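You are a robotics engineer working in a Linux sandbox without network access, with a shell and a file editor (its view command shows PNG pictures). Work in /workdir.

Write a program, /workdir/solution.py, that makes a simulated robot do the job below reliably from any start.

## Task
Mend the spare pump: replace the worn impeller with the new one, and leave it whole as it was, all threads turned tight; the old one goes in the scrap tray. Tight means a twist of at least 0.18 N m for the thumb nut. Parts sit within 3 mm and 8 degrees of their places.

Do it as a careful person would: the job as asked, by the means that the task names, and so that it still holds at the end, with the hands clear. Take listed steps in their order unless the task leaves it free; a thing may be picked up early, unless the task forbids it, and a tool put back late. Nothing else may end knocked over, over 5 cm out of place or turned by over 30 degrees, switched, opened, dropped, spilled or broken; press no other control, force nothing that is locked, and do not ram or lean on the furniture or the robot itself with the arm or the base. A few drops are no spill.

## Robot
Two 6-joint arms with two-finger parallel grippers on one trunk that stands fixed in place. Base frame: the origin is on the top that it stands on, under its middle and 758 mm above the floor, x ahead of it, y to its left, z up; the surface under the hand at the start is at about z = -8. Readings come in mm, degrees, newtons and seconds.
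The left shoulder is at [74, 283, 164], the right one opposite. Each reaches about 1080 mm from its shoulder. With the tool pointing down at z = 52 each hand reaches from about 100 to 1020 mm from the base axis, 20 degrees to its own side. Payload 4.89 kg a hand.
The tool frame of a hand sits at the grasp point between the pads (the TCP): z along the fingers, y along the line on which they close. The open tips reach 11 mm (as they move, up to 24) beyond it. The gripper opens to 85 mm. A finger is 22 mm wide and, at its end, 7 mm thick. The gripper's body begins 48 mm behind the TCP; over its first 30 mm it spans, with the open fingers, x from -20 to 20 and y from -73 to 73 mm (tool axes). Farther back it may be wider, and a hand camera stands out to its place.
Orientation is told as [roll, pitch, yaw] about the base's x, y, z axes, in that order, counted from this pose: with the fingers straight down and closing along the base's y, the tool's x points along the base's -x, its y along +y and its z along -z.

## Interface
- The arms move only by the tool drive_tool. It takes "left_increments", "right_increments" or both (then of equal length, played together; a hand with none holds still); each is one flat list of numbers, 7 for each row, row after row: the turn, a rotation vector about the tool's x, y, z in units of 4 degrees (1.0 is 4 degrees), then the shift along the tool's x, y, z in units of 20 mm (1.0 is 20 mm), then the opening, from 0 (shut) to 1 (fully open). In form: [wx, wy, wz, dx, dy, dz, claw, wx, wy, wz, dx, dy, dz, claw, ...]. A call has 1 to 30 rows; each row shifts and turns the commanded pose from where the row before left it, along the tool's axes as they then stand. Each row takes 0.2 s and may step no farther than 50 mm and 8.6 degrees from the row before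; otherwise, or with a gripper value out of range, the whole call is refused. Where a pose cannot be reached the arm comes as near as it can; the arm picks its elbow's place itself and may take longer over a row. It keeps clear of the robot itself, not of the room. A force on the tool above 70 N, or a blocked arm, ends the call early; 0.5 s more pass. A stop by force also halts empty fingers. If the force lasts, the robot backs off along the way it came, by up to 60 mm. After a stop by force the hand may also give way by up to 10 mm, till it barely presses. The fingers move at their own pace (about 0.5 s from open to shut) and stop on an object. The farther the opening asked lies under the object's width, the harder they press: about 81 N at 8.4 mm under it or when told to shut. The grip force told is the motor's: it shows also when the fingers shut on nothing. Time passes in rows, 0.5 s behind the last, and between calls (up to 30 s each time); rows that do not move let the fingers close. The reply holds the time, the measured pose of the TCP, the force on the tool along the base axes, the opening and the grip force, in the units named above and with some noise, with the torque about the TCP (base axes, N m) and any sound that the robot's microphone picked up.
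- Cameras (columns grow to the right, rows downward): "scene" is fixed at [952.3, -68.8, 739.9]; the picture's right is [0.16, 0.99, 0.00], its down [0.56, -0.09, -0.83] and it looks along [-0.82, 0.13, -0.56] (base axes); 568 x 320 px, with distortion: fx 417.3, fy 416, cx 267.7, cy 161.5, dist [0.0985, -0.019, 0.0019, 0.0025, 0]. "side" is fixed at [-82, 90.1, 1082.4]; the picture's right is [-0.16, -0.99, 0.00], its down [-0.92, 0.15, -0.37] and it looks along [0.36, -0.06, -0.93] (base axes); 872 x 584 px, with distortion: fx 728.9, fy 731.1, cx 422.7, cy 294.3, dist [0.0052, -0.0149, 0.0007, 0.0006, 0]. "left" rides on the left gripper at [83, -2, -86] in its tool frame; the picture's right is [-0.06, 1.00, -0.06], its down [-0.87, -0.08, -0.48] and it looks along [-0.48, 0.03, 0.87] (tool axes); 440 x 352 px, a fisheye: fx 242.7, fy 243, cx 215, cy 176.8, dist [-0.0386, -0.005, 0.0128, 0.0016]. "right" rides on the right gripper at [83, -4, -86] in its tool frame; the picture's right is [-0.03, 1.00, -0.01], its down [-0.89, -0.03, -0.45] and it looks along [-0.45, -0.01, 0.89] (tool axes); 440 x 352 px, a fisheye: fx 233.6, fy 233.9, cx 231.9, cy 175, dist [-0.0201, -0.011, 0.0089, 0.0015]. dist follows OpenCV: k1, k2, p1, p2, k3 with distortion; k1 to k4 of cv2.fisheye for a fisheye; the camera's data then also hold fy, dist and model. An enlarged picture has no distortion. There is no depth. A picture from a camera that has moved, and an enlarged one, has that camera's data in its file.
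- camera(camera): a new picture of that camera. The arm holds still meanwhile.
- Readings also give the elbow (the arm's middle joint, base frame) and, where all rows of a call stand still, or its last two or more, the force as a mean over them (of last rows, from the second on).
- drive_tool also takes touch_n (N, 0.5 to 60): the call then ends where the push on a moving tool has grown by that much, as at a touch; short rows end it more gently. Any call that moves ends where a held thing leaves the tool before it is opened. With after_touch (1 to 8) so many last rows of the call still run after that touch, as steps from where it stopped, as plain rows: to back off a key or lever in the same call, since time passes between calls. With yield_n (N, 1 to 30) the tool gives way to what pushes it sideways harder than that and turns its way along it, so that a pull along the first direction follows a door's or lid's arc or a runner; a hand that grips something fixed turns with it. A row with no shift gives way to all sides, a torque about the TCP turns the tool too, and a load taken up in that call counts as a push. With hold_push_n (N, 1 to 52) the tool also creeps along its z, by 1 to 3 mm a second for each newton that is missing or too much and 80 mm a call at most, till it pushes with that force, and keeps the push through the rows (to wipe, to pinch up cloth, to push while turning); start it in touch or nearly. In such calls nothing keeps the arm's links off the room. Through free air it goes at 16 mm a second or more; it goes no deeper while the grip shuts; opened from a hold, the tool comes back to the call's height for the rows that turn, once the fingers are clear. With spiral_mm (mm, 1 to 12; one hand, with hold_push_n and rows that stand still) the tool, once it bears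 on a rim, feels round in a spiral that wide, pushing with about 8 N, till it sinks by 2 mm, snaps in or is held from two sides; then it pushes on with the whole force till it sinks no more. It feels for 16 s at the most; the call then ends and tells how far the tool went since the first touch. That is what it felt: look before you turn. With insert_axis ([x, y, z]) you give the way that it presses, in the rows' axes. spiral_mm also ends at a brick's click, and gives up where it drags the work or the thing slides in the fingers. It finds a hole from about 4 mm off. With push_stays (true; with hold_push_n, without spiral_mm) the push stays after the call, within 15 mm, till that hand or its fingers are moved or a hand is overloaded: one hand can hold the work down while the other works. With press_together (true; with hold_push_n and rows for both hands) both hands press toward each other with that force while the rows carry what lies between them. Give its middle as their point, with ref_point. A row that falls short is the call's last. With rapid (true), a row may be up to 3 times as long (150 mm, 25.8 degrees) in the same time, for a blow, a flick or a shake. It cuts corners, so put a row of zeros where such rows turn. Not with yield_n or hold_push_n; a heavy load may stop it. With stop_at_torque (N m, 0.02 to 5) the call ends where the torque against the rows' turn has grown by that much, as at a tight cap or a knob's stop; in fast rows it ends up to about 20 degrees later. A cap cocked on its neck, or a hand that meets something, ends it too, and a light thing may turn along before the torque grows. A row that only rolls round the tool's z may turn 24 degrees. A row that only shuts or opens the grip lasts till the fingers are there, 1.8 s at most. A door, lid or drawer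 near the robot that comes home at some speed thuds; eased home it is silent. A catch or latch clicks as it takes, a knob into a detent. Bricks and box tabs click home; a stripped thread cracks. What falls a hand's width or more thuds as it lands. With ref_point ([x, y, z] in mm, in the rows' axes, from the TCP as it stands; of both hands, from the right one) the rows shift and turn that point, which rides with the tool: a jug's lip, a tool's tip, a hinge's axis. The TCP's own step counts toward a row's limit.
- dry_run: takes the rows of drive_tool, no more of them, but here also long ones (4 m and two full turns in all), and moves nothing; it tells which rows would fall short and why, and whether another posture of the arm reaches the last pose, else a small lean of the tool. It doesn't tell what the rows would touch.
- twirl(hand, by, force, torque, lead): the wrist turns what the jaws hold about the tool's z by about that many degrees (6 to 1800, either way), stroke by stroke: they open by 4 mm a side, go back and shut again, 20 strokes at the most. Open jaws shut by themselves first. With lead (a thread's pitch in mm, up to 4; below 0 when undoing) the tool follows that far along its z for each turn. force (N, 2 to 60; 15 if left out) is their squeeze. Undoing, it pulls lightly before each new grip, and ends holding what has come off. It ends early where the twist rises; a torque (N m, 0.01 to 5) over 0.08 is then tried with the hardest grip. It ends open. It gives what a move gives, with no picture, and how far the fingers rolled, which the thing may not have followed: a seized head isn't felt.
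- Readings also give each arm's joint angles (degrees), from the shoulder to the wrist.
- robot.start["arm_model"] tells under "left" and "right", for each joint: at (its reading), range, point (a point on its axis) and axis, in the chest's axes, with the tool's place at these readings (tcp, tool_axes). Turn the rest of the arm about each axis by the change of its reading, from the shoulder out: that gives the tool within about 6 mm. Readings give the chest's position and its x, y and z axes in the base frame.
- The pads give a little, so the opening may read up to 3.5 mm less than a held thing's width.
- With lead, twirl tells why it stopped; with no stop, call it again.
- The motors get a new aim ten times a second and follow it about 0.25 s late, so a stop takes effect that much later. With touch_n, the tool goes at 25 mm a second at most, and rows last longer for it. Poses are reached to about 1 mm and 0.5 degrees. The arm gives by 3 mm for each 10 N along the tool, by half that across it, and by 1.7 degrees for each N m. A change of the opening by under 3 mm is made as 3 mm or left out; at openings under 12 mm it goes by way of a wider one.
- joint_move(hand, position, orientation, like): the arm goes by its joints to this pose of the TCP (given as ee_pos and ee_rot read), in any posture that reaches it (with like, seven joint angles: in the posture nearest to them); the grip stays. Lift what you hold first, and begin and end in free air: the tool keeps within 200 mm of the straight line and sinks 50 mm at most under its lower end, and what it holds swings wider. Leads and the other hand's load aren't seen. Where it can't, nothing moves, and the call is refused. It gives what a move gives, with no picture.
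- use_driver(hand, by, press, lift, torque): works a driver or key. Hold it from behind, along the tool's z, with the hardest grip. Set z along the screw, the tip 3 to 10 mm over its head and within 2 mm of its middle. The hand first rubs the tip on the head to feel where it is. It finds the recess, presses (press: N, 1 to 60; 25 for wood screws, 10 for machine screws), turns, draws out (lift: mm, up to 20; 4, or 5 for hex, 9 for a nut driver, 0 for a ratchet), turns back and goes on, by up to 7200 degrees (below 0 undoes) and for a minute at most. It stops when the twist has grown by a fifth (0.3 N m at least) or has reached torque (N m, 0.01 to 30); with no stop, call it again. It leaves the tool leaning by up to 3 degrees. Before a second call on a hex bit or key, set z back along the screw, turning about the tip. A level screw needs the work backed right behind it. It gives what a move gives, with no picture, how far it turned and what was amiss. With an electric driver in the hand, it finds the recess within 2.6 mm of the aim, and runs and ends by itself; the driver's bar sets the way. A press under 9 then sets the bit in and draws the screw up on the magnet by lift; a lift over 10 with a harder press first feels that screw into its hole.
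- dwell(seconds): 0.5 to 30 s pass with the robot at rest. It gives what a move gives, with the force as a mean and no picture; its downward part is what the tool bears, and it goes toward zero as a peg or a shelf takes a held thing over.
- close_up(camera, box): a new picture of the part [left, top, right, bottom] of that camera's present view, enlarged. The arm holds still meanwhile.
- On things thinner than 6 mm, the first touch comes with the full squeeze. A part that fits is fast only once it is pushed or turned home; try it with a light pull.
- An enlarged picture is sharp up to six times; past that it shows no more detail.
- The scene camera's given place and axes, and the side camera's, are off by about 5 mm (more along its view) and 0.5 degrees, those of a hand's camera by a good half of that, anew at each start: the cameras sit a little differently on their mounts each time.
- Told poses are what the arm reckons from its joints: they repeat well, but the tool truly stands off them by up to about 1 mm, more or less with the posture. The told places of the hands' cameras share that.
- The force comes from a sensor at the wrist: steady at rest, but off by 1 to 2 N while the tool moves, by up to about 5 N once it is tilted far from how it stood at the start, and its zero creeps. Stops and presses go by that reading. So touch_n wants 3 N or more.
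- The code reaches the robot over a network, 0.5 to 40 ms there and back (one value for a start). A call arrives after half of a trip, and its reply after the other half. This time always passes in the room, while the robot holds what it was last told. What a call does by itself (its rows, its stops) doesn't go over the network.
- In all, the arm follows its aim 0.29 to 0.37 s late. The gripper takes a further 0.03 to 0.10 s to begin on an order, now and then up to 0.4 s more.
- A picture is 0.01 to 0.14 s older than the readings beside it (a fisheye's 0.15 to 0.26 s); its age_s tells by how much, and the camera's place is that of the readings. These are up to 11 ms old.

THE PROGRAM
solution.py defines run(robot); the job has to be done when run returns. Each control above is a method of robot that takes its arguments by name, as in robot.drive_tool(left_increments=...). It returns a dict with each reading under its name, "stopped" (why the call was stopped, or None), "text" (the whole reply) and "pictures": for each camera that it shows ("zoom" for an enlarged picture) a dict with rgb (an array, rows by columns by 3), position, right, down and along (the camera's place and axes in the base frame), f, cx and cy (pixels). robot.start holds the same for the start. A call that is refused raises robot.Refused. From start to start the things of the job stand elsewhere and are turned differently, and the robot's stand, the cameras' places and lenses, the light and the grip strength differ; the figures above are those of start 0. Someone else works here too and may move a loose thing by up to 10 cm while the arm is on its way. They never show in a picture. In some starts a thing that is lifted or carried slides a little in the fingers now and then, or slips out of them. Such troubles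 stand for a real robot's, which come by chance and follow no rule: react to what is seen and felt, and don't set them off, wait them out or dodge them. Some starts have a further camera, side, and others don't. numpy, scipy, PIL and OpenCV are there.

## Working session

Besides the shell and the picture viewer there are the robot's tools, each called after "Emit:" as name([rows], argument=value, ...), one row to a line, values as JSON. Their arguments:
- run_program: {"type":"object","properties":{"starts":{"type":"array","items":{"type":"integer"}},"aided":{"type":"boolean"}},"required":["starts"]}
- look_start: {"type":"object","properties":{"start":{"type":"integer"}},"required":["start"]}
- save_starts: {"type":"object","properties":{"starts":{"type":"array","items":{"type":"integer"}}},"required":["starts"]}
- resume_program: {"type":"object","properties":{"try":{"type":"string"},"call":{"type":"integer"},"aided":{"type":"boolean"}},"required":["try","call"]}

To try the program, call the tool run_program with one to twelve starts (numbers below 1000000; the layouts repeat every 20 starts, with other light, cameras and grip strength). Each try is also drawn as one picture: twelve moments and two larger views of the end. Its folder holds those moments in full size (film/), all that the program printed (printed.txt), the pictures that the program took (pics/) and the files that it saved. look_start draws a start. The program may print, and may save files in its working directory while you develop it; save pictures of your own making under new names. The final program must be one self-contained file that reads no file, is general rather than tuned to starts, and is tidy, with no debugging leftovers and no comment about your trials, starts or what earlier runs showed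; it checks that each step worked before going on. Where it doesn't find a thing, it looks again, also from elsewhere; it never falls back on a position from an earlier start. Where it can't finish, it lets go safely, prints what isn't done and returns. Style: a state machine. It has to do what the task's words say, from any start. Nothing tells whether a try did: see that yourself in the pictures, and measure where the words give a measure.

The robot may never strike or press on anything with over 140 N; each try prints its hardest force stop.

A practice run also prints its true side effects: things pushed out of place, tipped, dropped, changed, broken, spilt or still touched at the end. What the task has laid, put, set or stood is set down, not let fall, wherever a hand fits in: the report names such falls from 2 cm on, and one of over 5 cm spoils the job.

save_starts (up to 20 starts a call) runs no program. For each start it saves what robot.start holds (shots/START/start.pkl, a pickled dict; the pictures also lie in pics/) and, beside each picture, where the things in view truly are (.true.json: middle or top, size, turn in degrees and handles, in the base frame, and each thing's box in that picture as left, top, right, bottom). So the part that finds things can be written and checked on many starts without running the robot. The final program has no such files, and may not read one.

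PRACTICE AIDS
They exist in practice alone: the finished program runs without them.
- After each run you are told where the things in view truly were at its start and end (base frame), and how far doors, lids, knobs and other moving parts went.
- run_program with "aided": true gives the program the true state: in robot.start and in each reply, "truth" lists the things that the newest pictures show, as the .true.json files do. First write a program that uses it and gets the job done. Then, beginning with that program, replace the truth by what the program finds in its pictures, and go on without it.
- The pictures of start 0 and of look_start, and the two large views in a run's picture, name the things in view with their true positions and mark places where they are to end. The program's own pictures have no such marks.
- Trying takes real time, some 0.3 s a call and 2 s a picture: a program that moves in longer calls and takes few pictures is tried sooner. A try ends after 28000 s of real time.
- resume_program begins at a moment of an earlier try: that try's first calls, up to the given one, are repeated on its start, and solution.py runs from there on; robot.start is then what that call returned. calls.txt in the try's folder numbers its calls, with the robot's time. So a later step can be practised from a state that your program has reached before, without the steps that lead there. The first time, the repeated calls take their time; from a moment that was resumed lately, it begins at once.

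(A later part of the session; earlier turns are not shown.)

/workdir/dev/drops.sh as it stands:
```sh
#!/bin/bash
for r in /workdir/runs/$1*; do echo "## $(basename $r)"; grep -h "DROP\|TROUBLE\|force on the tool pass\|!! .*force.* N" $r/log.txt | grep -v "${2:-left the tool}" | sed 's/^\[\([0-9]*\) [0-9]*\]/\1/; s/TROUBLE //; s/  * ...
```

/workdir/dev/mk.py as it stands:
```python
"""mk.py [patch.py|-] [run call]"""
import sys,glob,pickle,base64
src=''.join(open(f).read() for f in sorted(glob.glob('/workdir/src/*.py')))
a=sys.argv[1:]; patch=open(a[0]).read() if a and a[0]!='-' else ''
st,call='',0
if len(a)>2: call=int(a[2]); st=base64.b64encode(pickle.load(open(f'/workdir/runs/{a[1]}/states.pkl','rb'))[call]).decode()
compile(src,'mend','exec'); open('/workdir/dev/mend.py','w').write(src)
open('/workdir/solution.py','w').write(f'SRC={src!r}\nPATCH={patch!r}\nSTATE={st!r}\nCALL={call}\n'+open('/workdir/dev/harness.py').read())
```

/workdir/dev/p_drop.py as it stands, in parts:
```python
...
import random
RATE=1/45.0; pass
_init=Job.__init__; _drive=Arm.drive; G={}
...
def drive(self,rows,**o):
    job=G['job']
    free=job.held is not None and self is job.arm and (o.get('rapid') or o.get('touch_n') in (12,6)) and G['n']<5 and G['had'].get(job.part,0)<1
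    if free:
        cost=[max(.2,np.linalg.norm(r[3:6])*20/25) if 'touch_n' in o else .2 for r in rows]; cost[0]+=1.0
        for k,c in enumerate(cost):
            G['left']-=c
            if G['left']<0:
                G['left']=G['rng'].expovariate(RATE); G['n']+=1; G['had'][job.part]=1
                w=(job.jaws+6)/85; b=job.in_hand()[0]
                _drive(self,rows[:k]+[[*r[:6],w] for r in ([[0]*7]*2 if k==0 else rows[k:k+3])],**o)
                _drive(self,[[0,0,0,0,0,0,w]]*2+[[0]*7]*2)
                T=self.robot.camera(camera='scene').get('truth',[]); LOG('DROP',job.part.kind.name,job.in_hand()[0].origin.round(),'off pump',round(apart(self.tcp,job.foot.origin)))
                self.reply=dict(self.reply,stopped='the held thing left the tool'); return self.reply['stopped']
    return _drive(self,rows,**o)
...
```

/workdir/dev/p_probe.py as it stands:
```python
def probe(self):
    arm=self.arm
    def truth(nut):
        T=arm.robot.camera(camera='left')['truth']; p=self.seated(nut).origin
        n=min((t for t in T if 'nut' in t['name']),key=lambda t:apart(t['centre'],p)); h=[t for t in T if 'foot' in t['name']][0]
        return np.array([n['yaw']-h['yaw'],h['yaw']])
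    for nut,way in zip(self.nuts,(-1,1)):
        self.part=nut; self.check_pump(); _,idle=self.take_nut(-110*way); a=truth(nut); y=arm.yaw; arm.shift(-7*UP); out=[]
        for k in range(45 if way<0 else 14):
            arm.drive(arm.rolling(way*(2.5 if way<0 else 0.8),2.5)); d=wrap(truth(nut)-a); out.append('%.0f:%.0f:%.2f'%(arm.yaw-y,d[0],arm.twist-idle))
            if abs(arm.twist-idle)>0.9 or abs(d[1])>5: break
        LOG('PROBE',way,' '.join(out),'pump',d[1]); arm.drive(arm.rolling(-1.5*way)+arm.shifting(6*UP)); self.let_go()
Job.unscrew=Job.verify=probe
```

Emit:
run_program(starts=[109], aided=true)

```text
start 109: the program ran to its end; ended at 144 s after 162 calls; force stops 0; side effects: none; picture: runs/037_start109/film.png
truly, at the start (base frame, mm): spare pump foot middle [319.0, -28.0, 73.0], turned -78.0 degrees; impeller middle [252.0, 221.0, 19.0], turned -84.0 degrees; stage bowl middle [319.0, -28.0, 67.0], turned -78.0 degrees; stage bowl middle [319.0, -28.0, 95.0], turned -78.0 degrees; pump head middle [319.0, -28.0, 128.0], turned -78.0 degrees; thumb nut middle [308.0, 20.0, 135.0], turned -78.0 degrees; thumb nut middle [329.0, -77.0, 135.0], turned -78.0 degrees; scrap top [288.0, -260.0, 10.0], turned 94.0 degrees; spare pump leaflet middle [618.0, -239.0, 127.0], turned -85.0 degrees; scrap tray middle [288.0, -260.0, 19.0], turned 94.0 degrees; pump parts board middle [318.0, 49.0, 2.0], turned -86.0 degrees
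truly, at the end (base frame, mm): spare pump foot middle [319.0, -28.0, 73.0], turned -78.0 degrees; impeller middle [252.0, 221.0, 19.0], turned -84.0 degrees; stage bowl middle [319.0, -29.0, 67.0], turned -78.0 degrees; stage bowl middle [319.0, -29.0, 94.0], turned -78.0 degrees; pump head middle [319.0, -29.0, 128.0], turned -78.0 degrees; thumb nut middle [309.0, 20.0, 135.0], turned -68.0 degrees; thumb nut middle [329.0, -77.0, 135.0], turned -123.0 degrees; scrap top [289.0, -260.0, 10.0], turned 94.0 degrees; pump parts board middle [319.0, 48.0, 2.0], turned -86.0 degrees; scrap tray middle [289.0, -260.0, 19.0], turned 94.0 degrees; spare pump leaflet middle [618.0, -239.0, 127.0], turned -85.0 degrees
END ok 162
```

```bash
cd /workdir && grep PROBE runs/037*/log.txt; python3 dev/mk.py dev/p_probe.py 036_start113 348
```

```text
[122 116] PROBE -1 -2:-1:-0.01 -5:-3:0.05 -7:-6:0.03 -10:-8:0.04 -12:-10:0.09 -14:-12:0.08 -17:-14:0.11 -20:-17:0.14 -22:-19:0.16 -24:-21:0.16 -27:-23:0.19 -29:-25:0.23 -32:-27:0.22 -34:-29:0.33 -37:-31:0.32 -39:-33:0.33 -42:-35:0.38 -44:-37:0.40 -47:-38:0.46 -49:-40:0.40 -52:-40:0.35 -54:-40:0.32 -57:-41:0.21 -59:-41:0.20 -62:-41:0.16 -64:-41:0.19 -67:-41:0.10 -69:-41:0.09 -72:-41:0.07 -74:-41:0.22 -76:-41:0.35 -79:-41:0.41 -81:-42:0.46 -84:-42:0.41 -87:-43:0.34 -89:-43:0.32 -92:-43:0.27 -94:-43:0.22 -97:-43:0.15 -100:-43:0.13 -102:-45:0.05 -105:-45:0.10 -107:-46:0.13 -109:-46:0.23 -112:-46:0.40 pump 0.00
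[160 141] PROBE 1 1:1:-0.16 1:1:-0.15 2:2:-0.15 3:3:-0.18 4:3:-0.16 4:4:-0.15 5:5:-0.15 6:6:-0.16 7:6:-0.15 8:7:-0.13 9:8:-0.16 9:9:-0.14 10:9:-0.12 11:10:-0.12 pump 0.00
```

Emit:
resume_program(try="036_start113", call=348, aided=true)

```text
start 113: the program ran to its end; ended at 868 s after 138 calls; force stops 0; side effects: none; picture: runs/038_start113/film.png
truly, at the start (base frame, mm): spare pump foot middle [239.0, -162.0, 65.0], turned -78.0 degrees; stage bowl middle [239.0, -162.0, 59.0], turned -78.0 degrees; impeller middle [205.0, 67.0, 12.0], turned -174.0 degrees; stage bowl middle [239.0, -162.0, 86.0], turned -78.0 degrees; pump head middle [239.0, -162.0, 119.0], turned -78.0 degrees; thumb nut middle [229.0, -116.0, 128.0], turned 74.0 degrees; thumb nut middle [248.0, -208.0, 128.0], turned 40.0 degrees; scrap top [229.0, -333.0, 3.0], turned 101.0 degrees; spare pump leaflet middle [495.0, -224.0, 118.0], turned -80.0 degrees; scrap tray middle [229.0, -333.0, 11.0], turned 101.0 degrees
truly, at the end (base frame, mm): spare pump foot middle [240.0, -162.0, 65.0], turned -78.0 degrees; stage bowl middle [239.0, -163.0, 59.0], turned -78.0 degrees; impeller middle [239.0, -162.0, 83.0], turned -140.0 degrees; stage bowl middle [239.0, -162.0, 86.0], turned -81.0 degrees; pump head middle [239.0, -163.0, 119.0], turned -79.0 degrees; thumb nut middle [230.0, -116.0, 126.0], turned -55.0 degrees; thumb nut middle [249.0, -209.0, 126.0], turned -123.0 degrees; worn impeller middle [230.0, -335.0, 16.0], turned -98.0 degrees; scrap top [230.0, -334.0, 3.0], turned 101.0 degrees; pump parts board middle [223.0, -30.0, -5.0], turned -79.0 degrees; scrap tray middle [230.0, -334.0, 11.0], turned 101.0 degrees; spare pump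 leaflet middle [495.0, -224.0, 118.0], turned -80.0 degrees
END ok 486
```

```bash
cd /workdir && grep PROBE runs/038*/log.txt
```

```text
[446 839] PROBE -1 -2:0:0.11 -5:0:0.10 -8:0:0.05 -10:0:0.10 -12:0:0.20 -14:-1:0.31 -17:-2:0.36 -19:-4:0.41 -22:-6:0.44 -24:-8:0.41 -27:-9:0.51 -29:-10:0.41 -32:-10:0.35 -35:-10:0.29 -37:-11:0.29 -40:-11:0.25 -42:-11:0.24 -45:-11:0.17 -47:-11:0.12 -50:-11:0.08 -52:-11:0.23 -54:-11:0.31 -57:-11:0.42 -59:-12:0.49 -62:-12:0.45 -64:-13:0.42 -67:-13:0.36 -70:-13:0.32 -72:-13:0.27 -75:-13:0.22 -77:-13:0.16 -80:-13:0.06 -82:-14:0.10 -85:-14:0.20 -87:-15:0.25 -90:-16:0.27 -92:-18:0.28 -95:-21:0.13 -97:-23:0.20 -99:-25:0.44 -102:-25:0.55 -104:-25:0.47 -107:-25:0.44 -109:-25:0.36 -112:-25:0.31 pump 0.00
[484 865] PROBE 1 1:0:-0.03 2:0:0.04 2:0:0.01 3:0:-0.02 4:0:-0.07 5:0:-0.12 5:0:-0.12 6:0:-0.16 7:0:-0.20 8:0:-0.20 8:1:-0.26 9:1:-0.30 10:1:-0.33 10:2:-0.35 pump 0.00
```

```bash
cd /workdir && sed -i "s/^RATE=1\/45.0/RATE=1\/22.0/; s/G\['n'\]<5/G['n']<8/" dev/p_drop.py && python3 dev/mk.py dev/p_drop.py
```

```text
(no output)
```

Emit:
run_program(starts=[140,141,143,145,147,148,150,151,153,156,157,159], aided=true)

```text
start 140: the program ran to its end; ended at 1557 s after 645 calls; force stops 0; side effects: none; picture: runs/039_start140/film.png
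truly, at the start (base frame, mm): spare pump foot middle [226.0, 86.0, 68.0], turned -146.0 degrees; impeller middle [204.0, -75.0, 13.0], turned 151.0 degrees; stage bowl middle [226.0, 86.0, 62.0], turned -146.0 degrees; stage bowl middle [226.0, 86.0, 91.0], turned -146.0 degrees; pump head middle [226.0, 86.0, 125.0], turned -146.0 degrees; thumb nut middle [265.0, 112.0, 135.0], turned 136.0 degrees; thumb nut middle [187.0, 60.0, 133.0], turned -44.0 degrees; scrap top [119.0, -225.0, 4.0], turned 80.0 degrees; spare pump leaflet middle [429.0, -286.0, 118.0], turned -107.0 degrees; grey primer tin middle [577.0, 124.0, 63.0], turned -66.0 degrees
truly, at the end (base frame, mm): spare pump foot middle [226.0, 85.0, 68.0], turned -145.0 degrees; impeller middle [226.0, 85.0, 59.0], turned -83.0 degrees; stage bowl middle [226.0, 85.0, 62.0], turned -144.0 degrees; stage bowl middle [226.0, 85.0, 91.0], turned -145.0 degrees; pump head middle [225.0, 85.0, 125.0], turned -145.0 degrees; thumb nut middle [250.0, 90.0, 138.0], turned 16.0 degrees; thumb nut middle [187.0, 59.0, 133.0], turned -104.0 degrees; worn impeller middle [121.0, -226.0, 17.0], turned 77.0 degrees; scrap top [119.0, -225.0, 4.0], turned 80.0 degrees; pump parts board middle [241.0, 60.0, -4.0], turned -106.0 degrees
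Not done: the pump is not whole; the thumb nuts are not tight
END ok 645

start 141: the program ran to its end; ended at 1459 s after 666 calls; force stops 0; side effects: none; picture: runs/039_start141/film.png
truly, at the start (base frame, mm): spare pump foot middle [225.0, 33.0, 74.0], turned -84.0 degrees; impeller middle [237.0, 151.0, 19.0], turned -26.0 degrees; stage bowl middle [225.0, 33.0, 68.0], turned -84.0 degrees; stage bowl middle [225.0, 33.0, 97.0], turned -84.0 degrees; pump head middle [225.0, 32.0, 132.0], turned -84.0 degrees; thumb nut middle [219.0, 82.0, 141.0], turned -102.0 degrees; thumb nut middle [230.0, -17.0, 138.0], turned -84.0 degrees; scrap top [207.0, -237.0, 9.0], turned -8.0 degrees; spare pump leaflet middle [494.0, -213.0, 124.0], turned -92.0 degrees; sprats tin middle [510.0, 117.0, 47.0], turned -155.0 degrees
truly, at the end (base frame, mm): spare pump foot middle [225.0, 32.0, 74.0], turned -84.0 degrees; impeller middle [224.0, 32.0, 65.0], turned -140.0 degrees; stage bowl middle [224.0, 32.0, 68.0], turned -86.0 degrees; impeller middle [224.0, 32.0, 93.0], turned -85.0 degrees; stage bowl middle [224.0, 31.0, 97.0], turned -84.0 degrees; pump head middle [224.0, 31.0, 131.0], turned -84.0 degrees; thumb nut middle [219.0, 81.0, 139.0], turned 76.0 degrees; thumb nut middle [229.0, -17.0, 139.0], turned -70.0 degrees; worn impeller middle [206.0, -238.0, 22.0], turned -97.0 degrees; scrap top [207.0, -237.0, 9.0], turned -8.0 degrees; pump parts board middle [257.0, 73.0, 1.0], turned -92.0 degrees; sprats tin middle [510.0, 117.0, 47.0], turned -155.0 degrees; spare pump leaflet middle [494.0, -213.0, 124.0], turned -92.0 degrees
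END ok 666

start 143: the program ran to its end; ended at 1157 s after 511 calls; force stops 0; side effects: none; picture: runs/039_start143/film.png
truly, at the start (base frame, mm): spare pump foot middle [240.0, 15.0, 62.0], turned -80.0 degrees; impeller middle [307.0, 235.0, 13.0], turned -66.0 degrees; stage bowl middle [240.0, 15.0, 57.0], turned -80.0 degrees; stage bowl middle [240.0, 15.0, 82.0], turned -80.0 degrees; pump head middle [240.0, 14.0, 114.0], turned -80.0 degrees; thumb nut middle [232.0, 60.0, 121.0], turned 19.0 degrees; thumb nut middle [248.0, -30.0, 120.0], turned -80.0 degrees; scrap top [189.0, -234.0, 4.0], turned -100.0 degrees; spare pump leaflet middle [487.0, -199.0, 115.0], turned -92.0 degrees; preserve jar middle [562.0, 510.0, 102.0], turned 5.0 degrees; scrap tray middle [189.0, -234.0, 13.0], turned -100.0 degrees
truly, at the end (base frame, mm): spare pump foot middle [240.0, 15.0, 62.0], turned -81.0 degrees; impeller middle [240.0, 14.0, 54.0], turned -79.0 degrees; stage bowl middle [240.0, 14.0, 57.0], turned -81.0 degrees; stage bowl middle [240.0, 15.0, 82.0], turned -81.0 degrees; pump head middle [240.0, 15.0, 113.0], turned -81.0 degrees; thumb nut middle [233.0, 60.0, 120.0], turned 33.0 degrees; thumb nut middle [247.0, -30.0, 120.0], turned -64.0 degrees; worn impeller middle [189.0, -234.0, 17.0], turned -97.0 degrees; scrap top [189.0, -234.0, 4.0], turned -100.0 degrees; pump parts board middle [264.0, 67.0, -3.0], turned -94.0 degrees; spare pump leaflet middle [487.0, -199.0, 115.0], turned -92.0 degrees
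END ok 511

start 145: the program ran to its end; ended at 1106 s after 500 calls; force stops 0; side effects: wp worn was dropped, not set down; picture: runs/039_start145/film.png
truly, at the start (base frame, mm): spare pump foot middle [352.0, 74.0, 63.0], turned -72.0 degrees; stage bowl middle [351.0, 74.0, 58.0], turned -72.0 degrees; impeller middle [345.0, -113.0, 13.0], turned -58.0 degrees; stage bowl middle [351.0, 74.0, 84.0], turned -72.0 degrees; pump head middle [352.0, 73.0, 116.0], turned -72.0 degrees; thumb nut middle [337.0, 119.0, 124.0], turned 74.0 degrees; thumb nut middle [366.0, 29.0, 122.0], turned -72.0 degrees; scrap top [255.0, -72.0, 4.0], turned -141.0 degrees; sprats tin middle [567.0, 266.0, 42.0], turned -77.0 degrees; spare pump leaflet middle [607.0, -220.0, 119.0], turned -80.0 degrees; preserve jar middle [1023.0, 621.0, 315.0], turned -79.0 degrees; pump parts board middle [314.0, -7.0, -4.0], turned -81.0 degrees; scrap tray middle [255.0, -72.0, 13.0], turned -141.0 degrees
truly, at the end (base frame, mm): spare pump foot middle [352.0, 74.0, 63.0], turned -72.0 degrees; stage bowl middle [351.0, 74.0, 58.0], turned -73.0 degrees; impeller middle [351.0, 74.0, 81.0], turned -14.0 degrees; stage bowl middle [351.0, 74.0, 84.0], turned -73.0 degrees; pump head middle [352.0, 74.0, 115.0], turned -73.0 degrees; thumb nut middle [337.0, 119.0, 122.0], turned -58.0 degrees; thumb nut middle [365.0, 29.0, 122.0], turned 26.0 degrees; worn impeller middle [257.0, -73.0, 16.0], turned -85.0 degrees; scrap top [255.0, -71.0, 4.0], turned -141.0 degrees; scrap tray middle [255.0, -71.0, 13.0], turned -141.0 degrees; pump parts board middle [314.0, -7.0, -4.0], turned -81.0 degrees
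END ok 500

start 147: the program ran to its end; ended at 1311 s after 427 calls; force stops 0; side effects: none; picture: runs/039_start147/film.png
truly, at the start (base frame, mm): spare pump foot middle [276.0, -142.0, 68.0], turned -95.0 degrees; impeller middle [273.0, 144.0, 17.0], turned -77.0 degrees; stage bowl middle [275.0, -142.0, 62.0], turned -95.0 degrees; stage bowl middle [275.0, -142.0, 89.0], turned -95.0 degrees; pump head middle [275.0, -142.0, 121.0], turned -95.0 degrees; thumb nut middle [279.0, -92.0, 129.0], turned -83.0 degrees; thumb nut middle [271.0, -192.0, 127.0], turned -95.0 degrees; scrap top [203.0, -313.0, 8.0], turned -175.0 degrees; spare pump leaflet middle [512.0, -241.0, 124.0], turned -97.0 degrees; pump parts board middle [260.0, -21.0, 0.0], turned -93.0 degrees
truly, at the end (base frame, mm): spare pump foot middle [276.0, -142.0, 68.0], turned -95.0 degrees; impeller middle [276.0, -142.0, 59.0], turned -153.0 degrees; stage bowl middle [276.0, -142.0, 62.0], turned -96.0 degrees; impeller middle [210.0, 11.0, 19.0], turned 106.0 degrees; stage bowl middle [199.0, 59.0, 20.0], turned -47.0 degrees; pump head middle [336.0, 248.0, 26.0], turned -8.0 degrees; thumb nut middle [276.0, -3.0, 12.0], turned -30.0 degrees; thumb nut middle [316.0, -282.0, 12.0], turned -118.0 degrees; worn impeller middle [202.0, -314.0, 20.0], turned -99.0 degrees; scrap top [203.0, -313.0, 8.0], turned -175.0 degrees; pump parts board middle [260.0, -21.0, 0.0], turned -93.0 degrees
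Not done: the pump is not whole; the thumb nuts are not tight
END ok 427

start 148: the program ran to its end; ended at 1382 s after 445 calls; force stops 0; side effects: wp nut0 was dropped, not set down; picture: runs/039_start148/film.png
truly, at the start (base frame, mm): spare pump foot middle [347.0, 30.0, 67.0], turned -111.0 degrees; impeller middle [222.0, 211.0, 14.0], turned 19.0 degrees; stage bowl middle [346.0, 30.0, 61.0], turned -111.0 degrees; stage bowl middle [346.0, 30.0, 89.0], turned -111.0 degrees; pump head middle [346.0, 30.0, 122.0], turned -111.0 degrees; thumb nut middle [364.0, 76.0, 129.0], turned -111.0 degrees; thumb nut middle [329.0, -16.0, 129.0], turned -111.0 degrees; scrap top [330.0, -297.0, 5.0], turned -170.0 degrees; spare pump leaflet middle [582.0, -168.0, 121.0], turned -84.0 degrees; preserve jar middle [587.0, 298.0, 50.0], turned 22.0 degrees; scrap tray middle [330.0, -297.0, 14.0], turned -170.0 degrees; starch bottle middle [493.0, 497.0, 109.0], turned -92.0 degrees
truly, at the end (base frame, mm): spare pump foot middle [346.0, 30.0, 67.0], turned -111.0 degrees; impeller middle [222.0, 211.0, 14.0], turned 19.0 degrees; stage bowl middle [270.0, -206.0, 18.0], turned -87.0 degrees; impeller middle [236.0, 40.0, 14.0], turned -76.0 degrees; stage bowl middle [336.0, 190.0, 18.0], turned -18.0 degrees; pump head middle [366.0, -161.0, 23.0], turned -35.0 degrees; thumb nut middle [257.0, 96.0, 9.0], turned -135.0 degrees; thumb nut middle [288.0, -91.0, 9.0], turned -30.0 degrees; worn impeller middle [450.0, -54.0, 18.0], turned 74.0 degrees; scrap top [429.0, -77.0, 5.0], turned -1.0 degrees; pump parts board middle [313.0, 12.0, -3.0], turned -80.0 degrees; scrap tray middle [429.0, -77.0, 14.0], turned -1.0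 degrees
Not done: the worn impeller is not in the scrap tray; the new impeller is not fitted; the pump is not whole; the thumb nuts are not tight
END ok 445

start 150: the program ran to its end; ended at 1205 s after 524 calls; force stops 0; side effects: none; picture: runs/039_start150/film.png
truly, at the start (base frame, mm): spare pump foot middle [211.0, -24.0, 68.0], turned -145.0 degrees; impeller middle [186.0, 141.0, 15.0], turned -89.0 degrees; stage bowl middle [210.0, -23.0, 62.0], turned -145.0 degrees; stage bowl middle [210.0, -23.0, 90.0], turned -145.0 degrees; pump head middle [210.0, -23.0, 123.0], turned -145.0 degrees; thumb nut middle [248.0, 3.0, 131.0], turned 158.0 degrees; thumb nut middle [173.0, -50.0, 132.0], turned -127.0 degrees; scrap top [149.0, -280.0, 5.0], turned 87.0 degrees; spare pump leaflet middle [434.0, -240.0, 117.0], turned -91.0 degrees; light bulb box middle [516.0, 235.0, 40.0], turned -169.0 degrees
truly, at the end (base frame, mm): spare pump foot middle [211.0, -24.0, 68.0], turned -145.0 degrees; impeller middle [211.0, -24.0, 59.0], turned 156.0 degrees; stage bowl middle [211.0, -24.0, 62.0], turned -148.0 degrees; stage bowl middle [211.0, -24.0, 90.0], turned -147.0 degrees; pump head middle [210.0, -24.0, 123.0], turned -145.0 degrees; thumb nut middle [248.0, 3.0, 130.0], turned -9.0 degrees; thumb nut middle [173.0, -50.0, 130.0], turned -177.0 degrees; worn impeller middle [151.0, -281.0, 19.0], turned -102.0 degrees; scrap top [150.0, -280.0, 5.0], turned 87.0 degrees; pump parts board middle [213.0, -1.0, -3.0], turned -93.0 degrees; spare pump leaflet middle [434.0, -240.0, 117.0], turned -91.0 degrees
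END ok 524

start 151: the program ran to its end; ended at 1351 s after 597 calls; force stops 0; side effects: wp worn was dropped, not set down; picture: runs/039_start151/film.png
truly, at the start (base frame, mm): spare pump foot middle [275.0, -21.0, 69.0], turned -65.0 degrees; impeller middle [315.0, 230.0, 18.0], turned 157.0 degrees; stage bowl middle [275.0, -21.0, 63.0], turned -65.0 degrees; stage bowl middle [275.0, -21.0, 89.0], turned -65.0 degrees; pump head middle [275.0, -21.0, 121.0], turned -65.0 degrees; thumb nut middle [255.0, 22.0, 129.0], turned 178.0 degrees; thumb nut middle [295.0, -64.0, 130.0], turned -111.0 degrees; scrap top [182.0, -237.0, 9.0], turned 81.0 degrees; starch bottle middle [494.0, 50.0, 111.0], turned -50.0 degrees; putty carton middle [538.0, 186.0, 92.0], turned 7.0 degrees; spare pump leaflet middle [489.0, -270.0, 123.0], turned -101.0 degrees; pump parts board middle [260.0, 55.0, 2.0], turned -97.0 degrees; preserve jar middle [585.0, 487.0, 108.0], turned -43.0 degrees
truly, at the end (base frame, mm): spare pump foot middle [276.0, -21.0, 69.0], turned -65.0 degrees; impeller middle [276.0, -21.0, 60.0], turned 176.0 degrees; stage bowl middle [276.0, -22.0, 63.0], turned -58.0 degrees; stage bowl middle [275.0, -21.0, 89.0], turned -59.0 degrees; pump head middle [275.0, -21.0, 121.0], turned -65.0 degrees; thumb nut middle [256.0, 22.0, 128.0], turned 21.0 degrees; thumb nut middle [296.0, -64.0, 128.0], turned 104.0 degrees; worn impeller middle [184.0, -238.0, 22.0], turned -98.0 degrees; scrap top [183.0, -238.0, 9.0], turned 81.0 degrees; starch bottle middle [494.0, 50.0, 111.0], turned -50.0 degrees; pump parts board middle [261.0, 54.0, 2.0], turned -97.0 degrees; putty carton middle [538.0, 186.0, 92.0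], turned 7.0 degrees
END ok 597

start 153: the program ran to its end; ended at 1392 s after 612 calls; force stops 0; side effects: none; picture: runs/039_start153/film.png
truly, at the start (base frame, mm): spare pump foot middle [239.0, -162.0, 65.0], turned -78.0 degrees; stage bowl middle [239.0, -162.0, 59.0], turned -78.0 degrees; impeller middle [205.0, 67.0, 12.0], turned -174.0 degrees; stage bowl middle [239.0, -162.0, 86.0], turned -78.0 degrees; pump head middle [239.0, -162.0, 119.0], turned -78.0 degrees; thumb nut middle [229.0, -116.0, 128.0], turned 74.0 degrees; thumb nut middle [248.0, -208.0, 128.0], turned 40.0 degrees; scrap top [229.0, -333.0, 3.0], turned 101.0 degrees; spare pump leaflet middle [495.0, -224.0, 118.0], turned -80.0 degrees; pump parts board middle [223.0, -30.0, -5.0], turned -79.0 degrees; scrap tray middle [229.0, -333.0, 11.0], turned 101.0 degrees
truly, at the end (base frame, mm): spare pump foot middle [240.0, -162.0, 65.0], turned -78.0 degrees; stage bowl middle [239.0, -162.0, 59.0], turned -80.0 degrees; impeller middle [239.0, -162.0, 83.0], turned 160.0 degrees; stage bowl middle [240.0, -162.0, 86.0], turned -124.0 degrees; pump head middle [239.0, -163.0, 119.0], turned -79.0 degrees; thumb nut middle [230.0, -116.0, 126.0], turned -69.0 degrees; thumb nut middle [249.0, -208.0, 126.0], turned -106.0 degrees; worn impeller middle [230.0, -334.0, 16.0], turned -96.0 degrees; scrap top [230.0, -334.0, 3.0], turned 101.0 degrees; pump parts board middle [223.0, -30.0, -5.0], turned -79.0 degrees
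END ok 612

start 156: the program ran to its end; ended at 1130 s after 502 calls; force stops 0; side effects: none; picture: runs/039_start156/film.png
truly, at the start (base frame, mm): spare pump foot middle [381.0, -134.0, 60.0], turned -92.0 degrees; stage bowl middle [381.0, -134.0, 55.0], turned -92.0 degrees; impeller middle [338.0, 82.0, 11.0], turned 179.0 degrees; stage bowl middle [381.0, -134.0, 80.0], turned -92.0 degrees; pump head middle [381.0, -133.0, 111.0], turned -92.0 degrees; thumb nut middle [382.0, -88.0, 118.0], turned -92.0 degrees; thumb nut middle [379.0, -180.0, 118.0], turned 50.0 degrees; scrap top [318.0, -283.0, 2.0], turned -84.0 degrees; pump parts board middle [308.0, 1.0, -5.0], turned -80.0 degrees; spare pump leaflet middle [591.0, -199.0, 114.0], turned -83.0 degrees
truly, at the end (base frame, mm): spare pump foot middle [382.0, -134.0, 60.0], turned -92.0 degrees; stage bowl middle [381.0, -134.0, 55.0], turned -92.0 degrees; impeller middle [381.0, -134.0, 77.0], turned 88.0 degrees; stage bowl middle [381.0, -134.0, 80.0], turned -94.0 degrees; pump head middle [381.0, -134.0, 111.0], turned -93.0 degrees; thumb nut middle [383.0, -88.0, 118.0], turned 166.0 degrees; thumb nut middle [379.0, -180.0, 118.0], turned 106.0 degrees; worn impeller middle [320.0, -284.0, 15.0], turned -90.0 degrees; scrap top [319.0, -283.0, 2.0], turned -84.0 degrees; pump parts board middle [309.0, 1.0, -5.0], turned -80.0 degrees
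END ok 502

start 157: the program ran to its end; ended at 1525 s after 638 calls; force stops 0; side effects: none; picture: runs/039_start157/film.png
truly, at the start (base frame, mm): spare pump foot middle [316.0, -8.0, 64.0], turned -61.0 degrees; impeller middle [207.0, 202.0, 17.0], turned 81.0 degrees; stage bowl middle [315.0, -8.0, 59.0], turned -61.0 degrees; stage bowl middle [315.0, -8.0, 83.0], turned -61.0 degrees; pump head middle [315.0, -8.0, 112.0], turned -61.0 degrees; thumb nut middle [294.0, 31.0, 120.0], turned -89.0 degrees; thumb nut middle [337.0, -47.0, 120.0], turned 52.0 degrees; scrap top [294.0, -268.0, 10.0], turned -161.0 degrees; tomato seedling middle [498.0, 186.0, 55.0], turned 159.0 degrees; spare pump leaflet middle [569.0, -102.0, 120.0], turned -77.0 degrees; scrap tray middle [294.0, -268.0, 19.0], turned -161.0 degrees; pump parts board middle [288.0, 38.0, 2.0], turned -81.0 degrees
truly, at the end (base frame, mm): spare pump foot middle [316.0, -8.0, 64.0], turned -61.0 degrees; impeller middle [316.0, -8.0, 56.0], turned 57.0 degrees; stage bowl middle [316.0, -8.0, 59.0], turned -60.0 degrees; stage bowl middle [317.0, -8.0, 83.0], turned -62.0 degrees; pump head middle [316.0, -8.0, 112.0], turned -61.0 degrees; thumb nut middle [294.0, 31.0, 119.0], turned -156.0 degrees; thumb nut middle [337.0, -47.0, 119.0], turned -148.0 degrees; worn impeller middle [294.0, -269.0, 21.0], turned -91.0 degrees; scrap top [294.0, -269.0, 10.0], turned -161.0 degrees; pump parts board middle [289.0, 38.0, 2.0], turned -81.0 degrees; spare pump leaflet middle [569.0, -102.0, 120.0], turned -77.0 degrees
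END ok 638

start 159: the program ran to its end; ended at 1399 s after 632 calls; force stops 0; side effects: none; picture: runs/039_start159/film.png
truly, at the start (base frame, mm): spare pump foot middle [322.0, -109.0, 62.0], turned -78.0 degrees; impeller middle [279.0, 22.0, 14.0], turned -132.0 degrees; stage bowl middle [321.0, -110.0, 57.0], turned -78.0 degrees; stage bowl middle [321.0, -110.0, 82.0], turned -78.0 degrees; pump head middle [321.0, -110.0, 112.0], turned -78.0 degrees; thumb nut middle [311.0, -63.0, 118.0], turned -78.0 degrees; thumb nut middle [331.0, -156.0, 118.0], turned -78.0 degrees; scrap top [283.0, -289.0, 6.0], turned 106.0 degrees; starch bottle middle [543.0, 106.0, 108.0], turned -137.0 degrees; spare pump leaflet middle [541.0, -234.0, 120.0], turned -85.0 degrees; putty carton middle [316.0, -500.0, 89.0], turned -31.0 degrees; pump parts board middle [286.0, 16.0, -2.0], turned -84.0 degrees
truly, at the end (base frame, mm): spare pump foot middle [321.0, -110.0, 62.0], turned -77.0 degrees; impeller middle [321.0, -110.0, 54.0], turned 163.0 degrees; stage bowl middle [321.0, -111.0, 57.0], turned -76.0 degrees; stage bowl middle [322.0, -110.0, 82.0], turned -79.0 degrees; pump head middle [322.0, -110.0, 111.0], turned -78.0 degrees; thumb nut middle [311.0, -64.0, 118.0], turned 135.0 degrees; thumb nut middle [331.0, -156.0, 118.0], turned 150.0 degrees; worn impeller middle [282.0, -290.0, 18.0], turned -92.0 degrees; scrap top [283.0, -289.0, 6.0], turned 106.0 degrees; pump parts board middle [286.0, 16.0, -2.0], turned -84.0 degrees; starch bottle middle [543.0, 106.0, 108.0], turned -137.0 degrees
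END ok 632
```

```bash
cd /workdir && bash dev/drops.sh 039 "left the tool\|slipped out" | sed 's/DROP //g; s/ off pump//g; s/\.//g'
```

```text
## 039_start140
98 thumb nut [316 186 20] 136; 126 pump head [344 287 185] 232; 167 impeller [155 -56 172] 159; 215 impeller [226 87 117] 1; 248 impeller [226 87 171] 1; 441 thumb nut [265 113 187] 47; 459 fingers met something on their way to thumb nut; 
## 039_start141
59 thumb nut [ 224 -107 60] 139; 118 thumb nut [272 -61 189] 105; 144 pump head [304 253 191] 234; 185 impeller [225 32 126] 1; 217 stage bowl [ 324 -138 35] 197; 246 impeller [219 -46 178] 79; 286 impeller [224 33 179] 1; 392 stage bowl [225 32 188] 0; 
## 039_start143
104 pump head [242 23 186] 8; 137 stage bowl [ 210 -114 124] 133; 179 stage bowl [210 205 114] 193; 
## 039_start145
56 thumb nut [310 194 54] 126; 110 thumb nut [365 29 139] 48; 181 impeller [255 -71 87] 175; 217 impeller [ 345 -113 175] 187; 253 stage bowl [221 184 0] 170; 269 fingers did not close on stage bowl; 
## 039_start147
123 stage bowl [207 58 35] 212; 239 impeller [ 274 -142 170] 1; 269 fingers met something on their way to impeller; 
## 039_start148
64 thumb nut [256 109 186] 120; 121 thumb nut [287 -91 136] 133; 153 pump head [ 367 -160 65] 190; 228 impeller [ 331 -307 174] 337; 248 fingers met something on their way to impeller; 419 something is where impeller was to stand; 
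## 039_start150
56 thumb nut [249 -76 186] 66; 103 thumb nut [198 -75 187] 53; 132 pump head [280 196 56] 230; 174 impeller [150 67 106] 108; 195 stage bowl [210 -23 119] 1; 
## 039_start151
59 thumb nut [234 -28 191] 43; 108 thumb nut [226 99 193] 130; 139 pump head [216 140 62] 171; 160 stage bowl [291 -86 188] 67; 196 impeller [ 295 -251 126] 231; 218 stage bowl [345 320 80] 348; 248 impeller [ 183 -237 181] 236; 284 impeller [292 87 174] 109; 
## 039_start153
56 thumb nut [190 -42 34] 130; 107 thumb nut [ 248 -208 145] 47; 151 stage bowl [ 328 -266 181] 136; 189 impeller [ 229 -334 78] 172; 239 impeller [ 239 -163 113] 1; 278 fingers met something on their way to stage bowl; 306 fingers did not close on stage bowl; 375 fingers did not close on pump head; 398 pump head [ 239 -162 140] 1; 
## 039_start156
63 thumb nut [321 -90 184] 75; 186 impeller has slid in fingers; 195 impeller [ 271 -172 57] 118; 245 fingers did not close on pump head; 289 thumb nut [ 379 -179 142] 46; 
## 039_start157
59 thumb nut [291 40 191] 53; 127 pump head [315 193 61] 200; 148 stage bowl [315 -8 106] 1; 222 impeller [ 294 -267 64] 261; 278 impeller [315 -8 120] 1; 325 stage bowl [316 -8 189] 1; 370 impeller [317 -8 161] 1; 
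## 039_start159
63 thumb nut [ 220 -158 55] 110; 185 stage bowl [ 320 -109 109] 1; 240 impeller [ 320 -109 178] 1; 322 stage bowl [ 320 -110 186] 1; 389 thumb nut [ 319 -110 172] 1; 411 thumb nut has slid in fingers; 
```

```bash
cd /workdir && ls && ls dev src && wc -l src/* && cat dev/final.py
```

```text
dev
pics
runs
shots
show_truth.py
solution.py
src
start0
dev:
base.py
drops.sh
e1.py
e2.py
e3.py
e4.py
e5.py
e6.py
ed.py
final.py
geo.pkl
harness.py
keep.txt
l.sh
lg.sh
mend.py
mk.py
p.sh
p_drop.py
p_dry.py
p_few.py
p_flip.py
p_nut.py
p_pop.py
p_probe.py
p_seat.py
p_stuck.py
p_torque.py
place.py
pumps.pkl
rec.py
rt.py
s1.py
s2.py
s3.py
s4.py
s5.py
s6.py
s7.py
s8.py
sheet.py
src_v1
src_v2
src_v3
src_v4
sv.py
tint.py
tl.py
tr.py
v0.py
v1.py
v2.py
vis.py
w.sh

src:
a_head.py
b_geometry.py
c_parts.py
d_vision.py
d_vision2.py
e_arm.py
f_job.py
g_run.py
   16 src/a_head.py
  247 src/b_geometry.py
  122 src/c_parts.py
  177 src/d_vision.py
   75 src/d_vision2.py
  183 src/e_arm.py
  989 src/f_job.py
    7 src/g_run.py
 1816 total
import glob,re
src=''.join(open(f).read() for f in sorted(glob.glob('/workdir/src/*.py')))
out=[]
for l in src.split('\n'):
    if re.match(r'\s*(LOG|SHOW)\(',l): continue
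    out.append(re.split(r'; \[?(?:LOG|SHOW)\(',l)[0])
s=re.sub(r'\n{4,}','\n\n\n','\n'.join(out)).rstrip()+'\n'
assert 'LOG' not in s and 'SHOW' not in s
compile(s,'solution','exec'); open('/workdir/solution.py','w').write(s); print(len(s.split('\n')),'lines; longest',max(map(len,s.split('\n'))))
```

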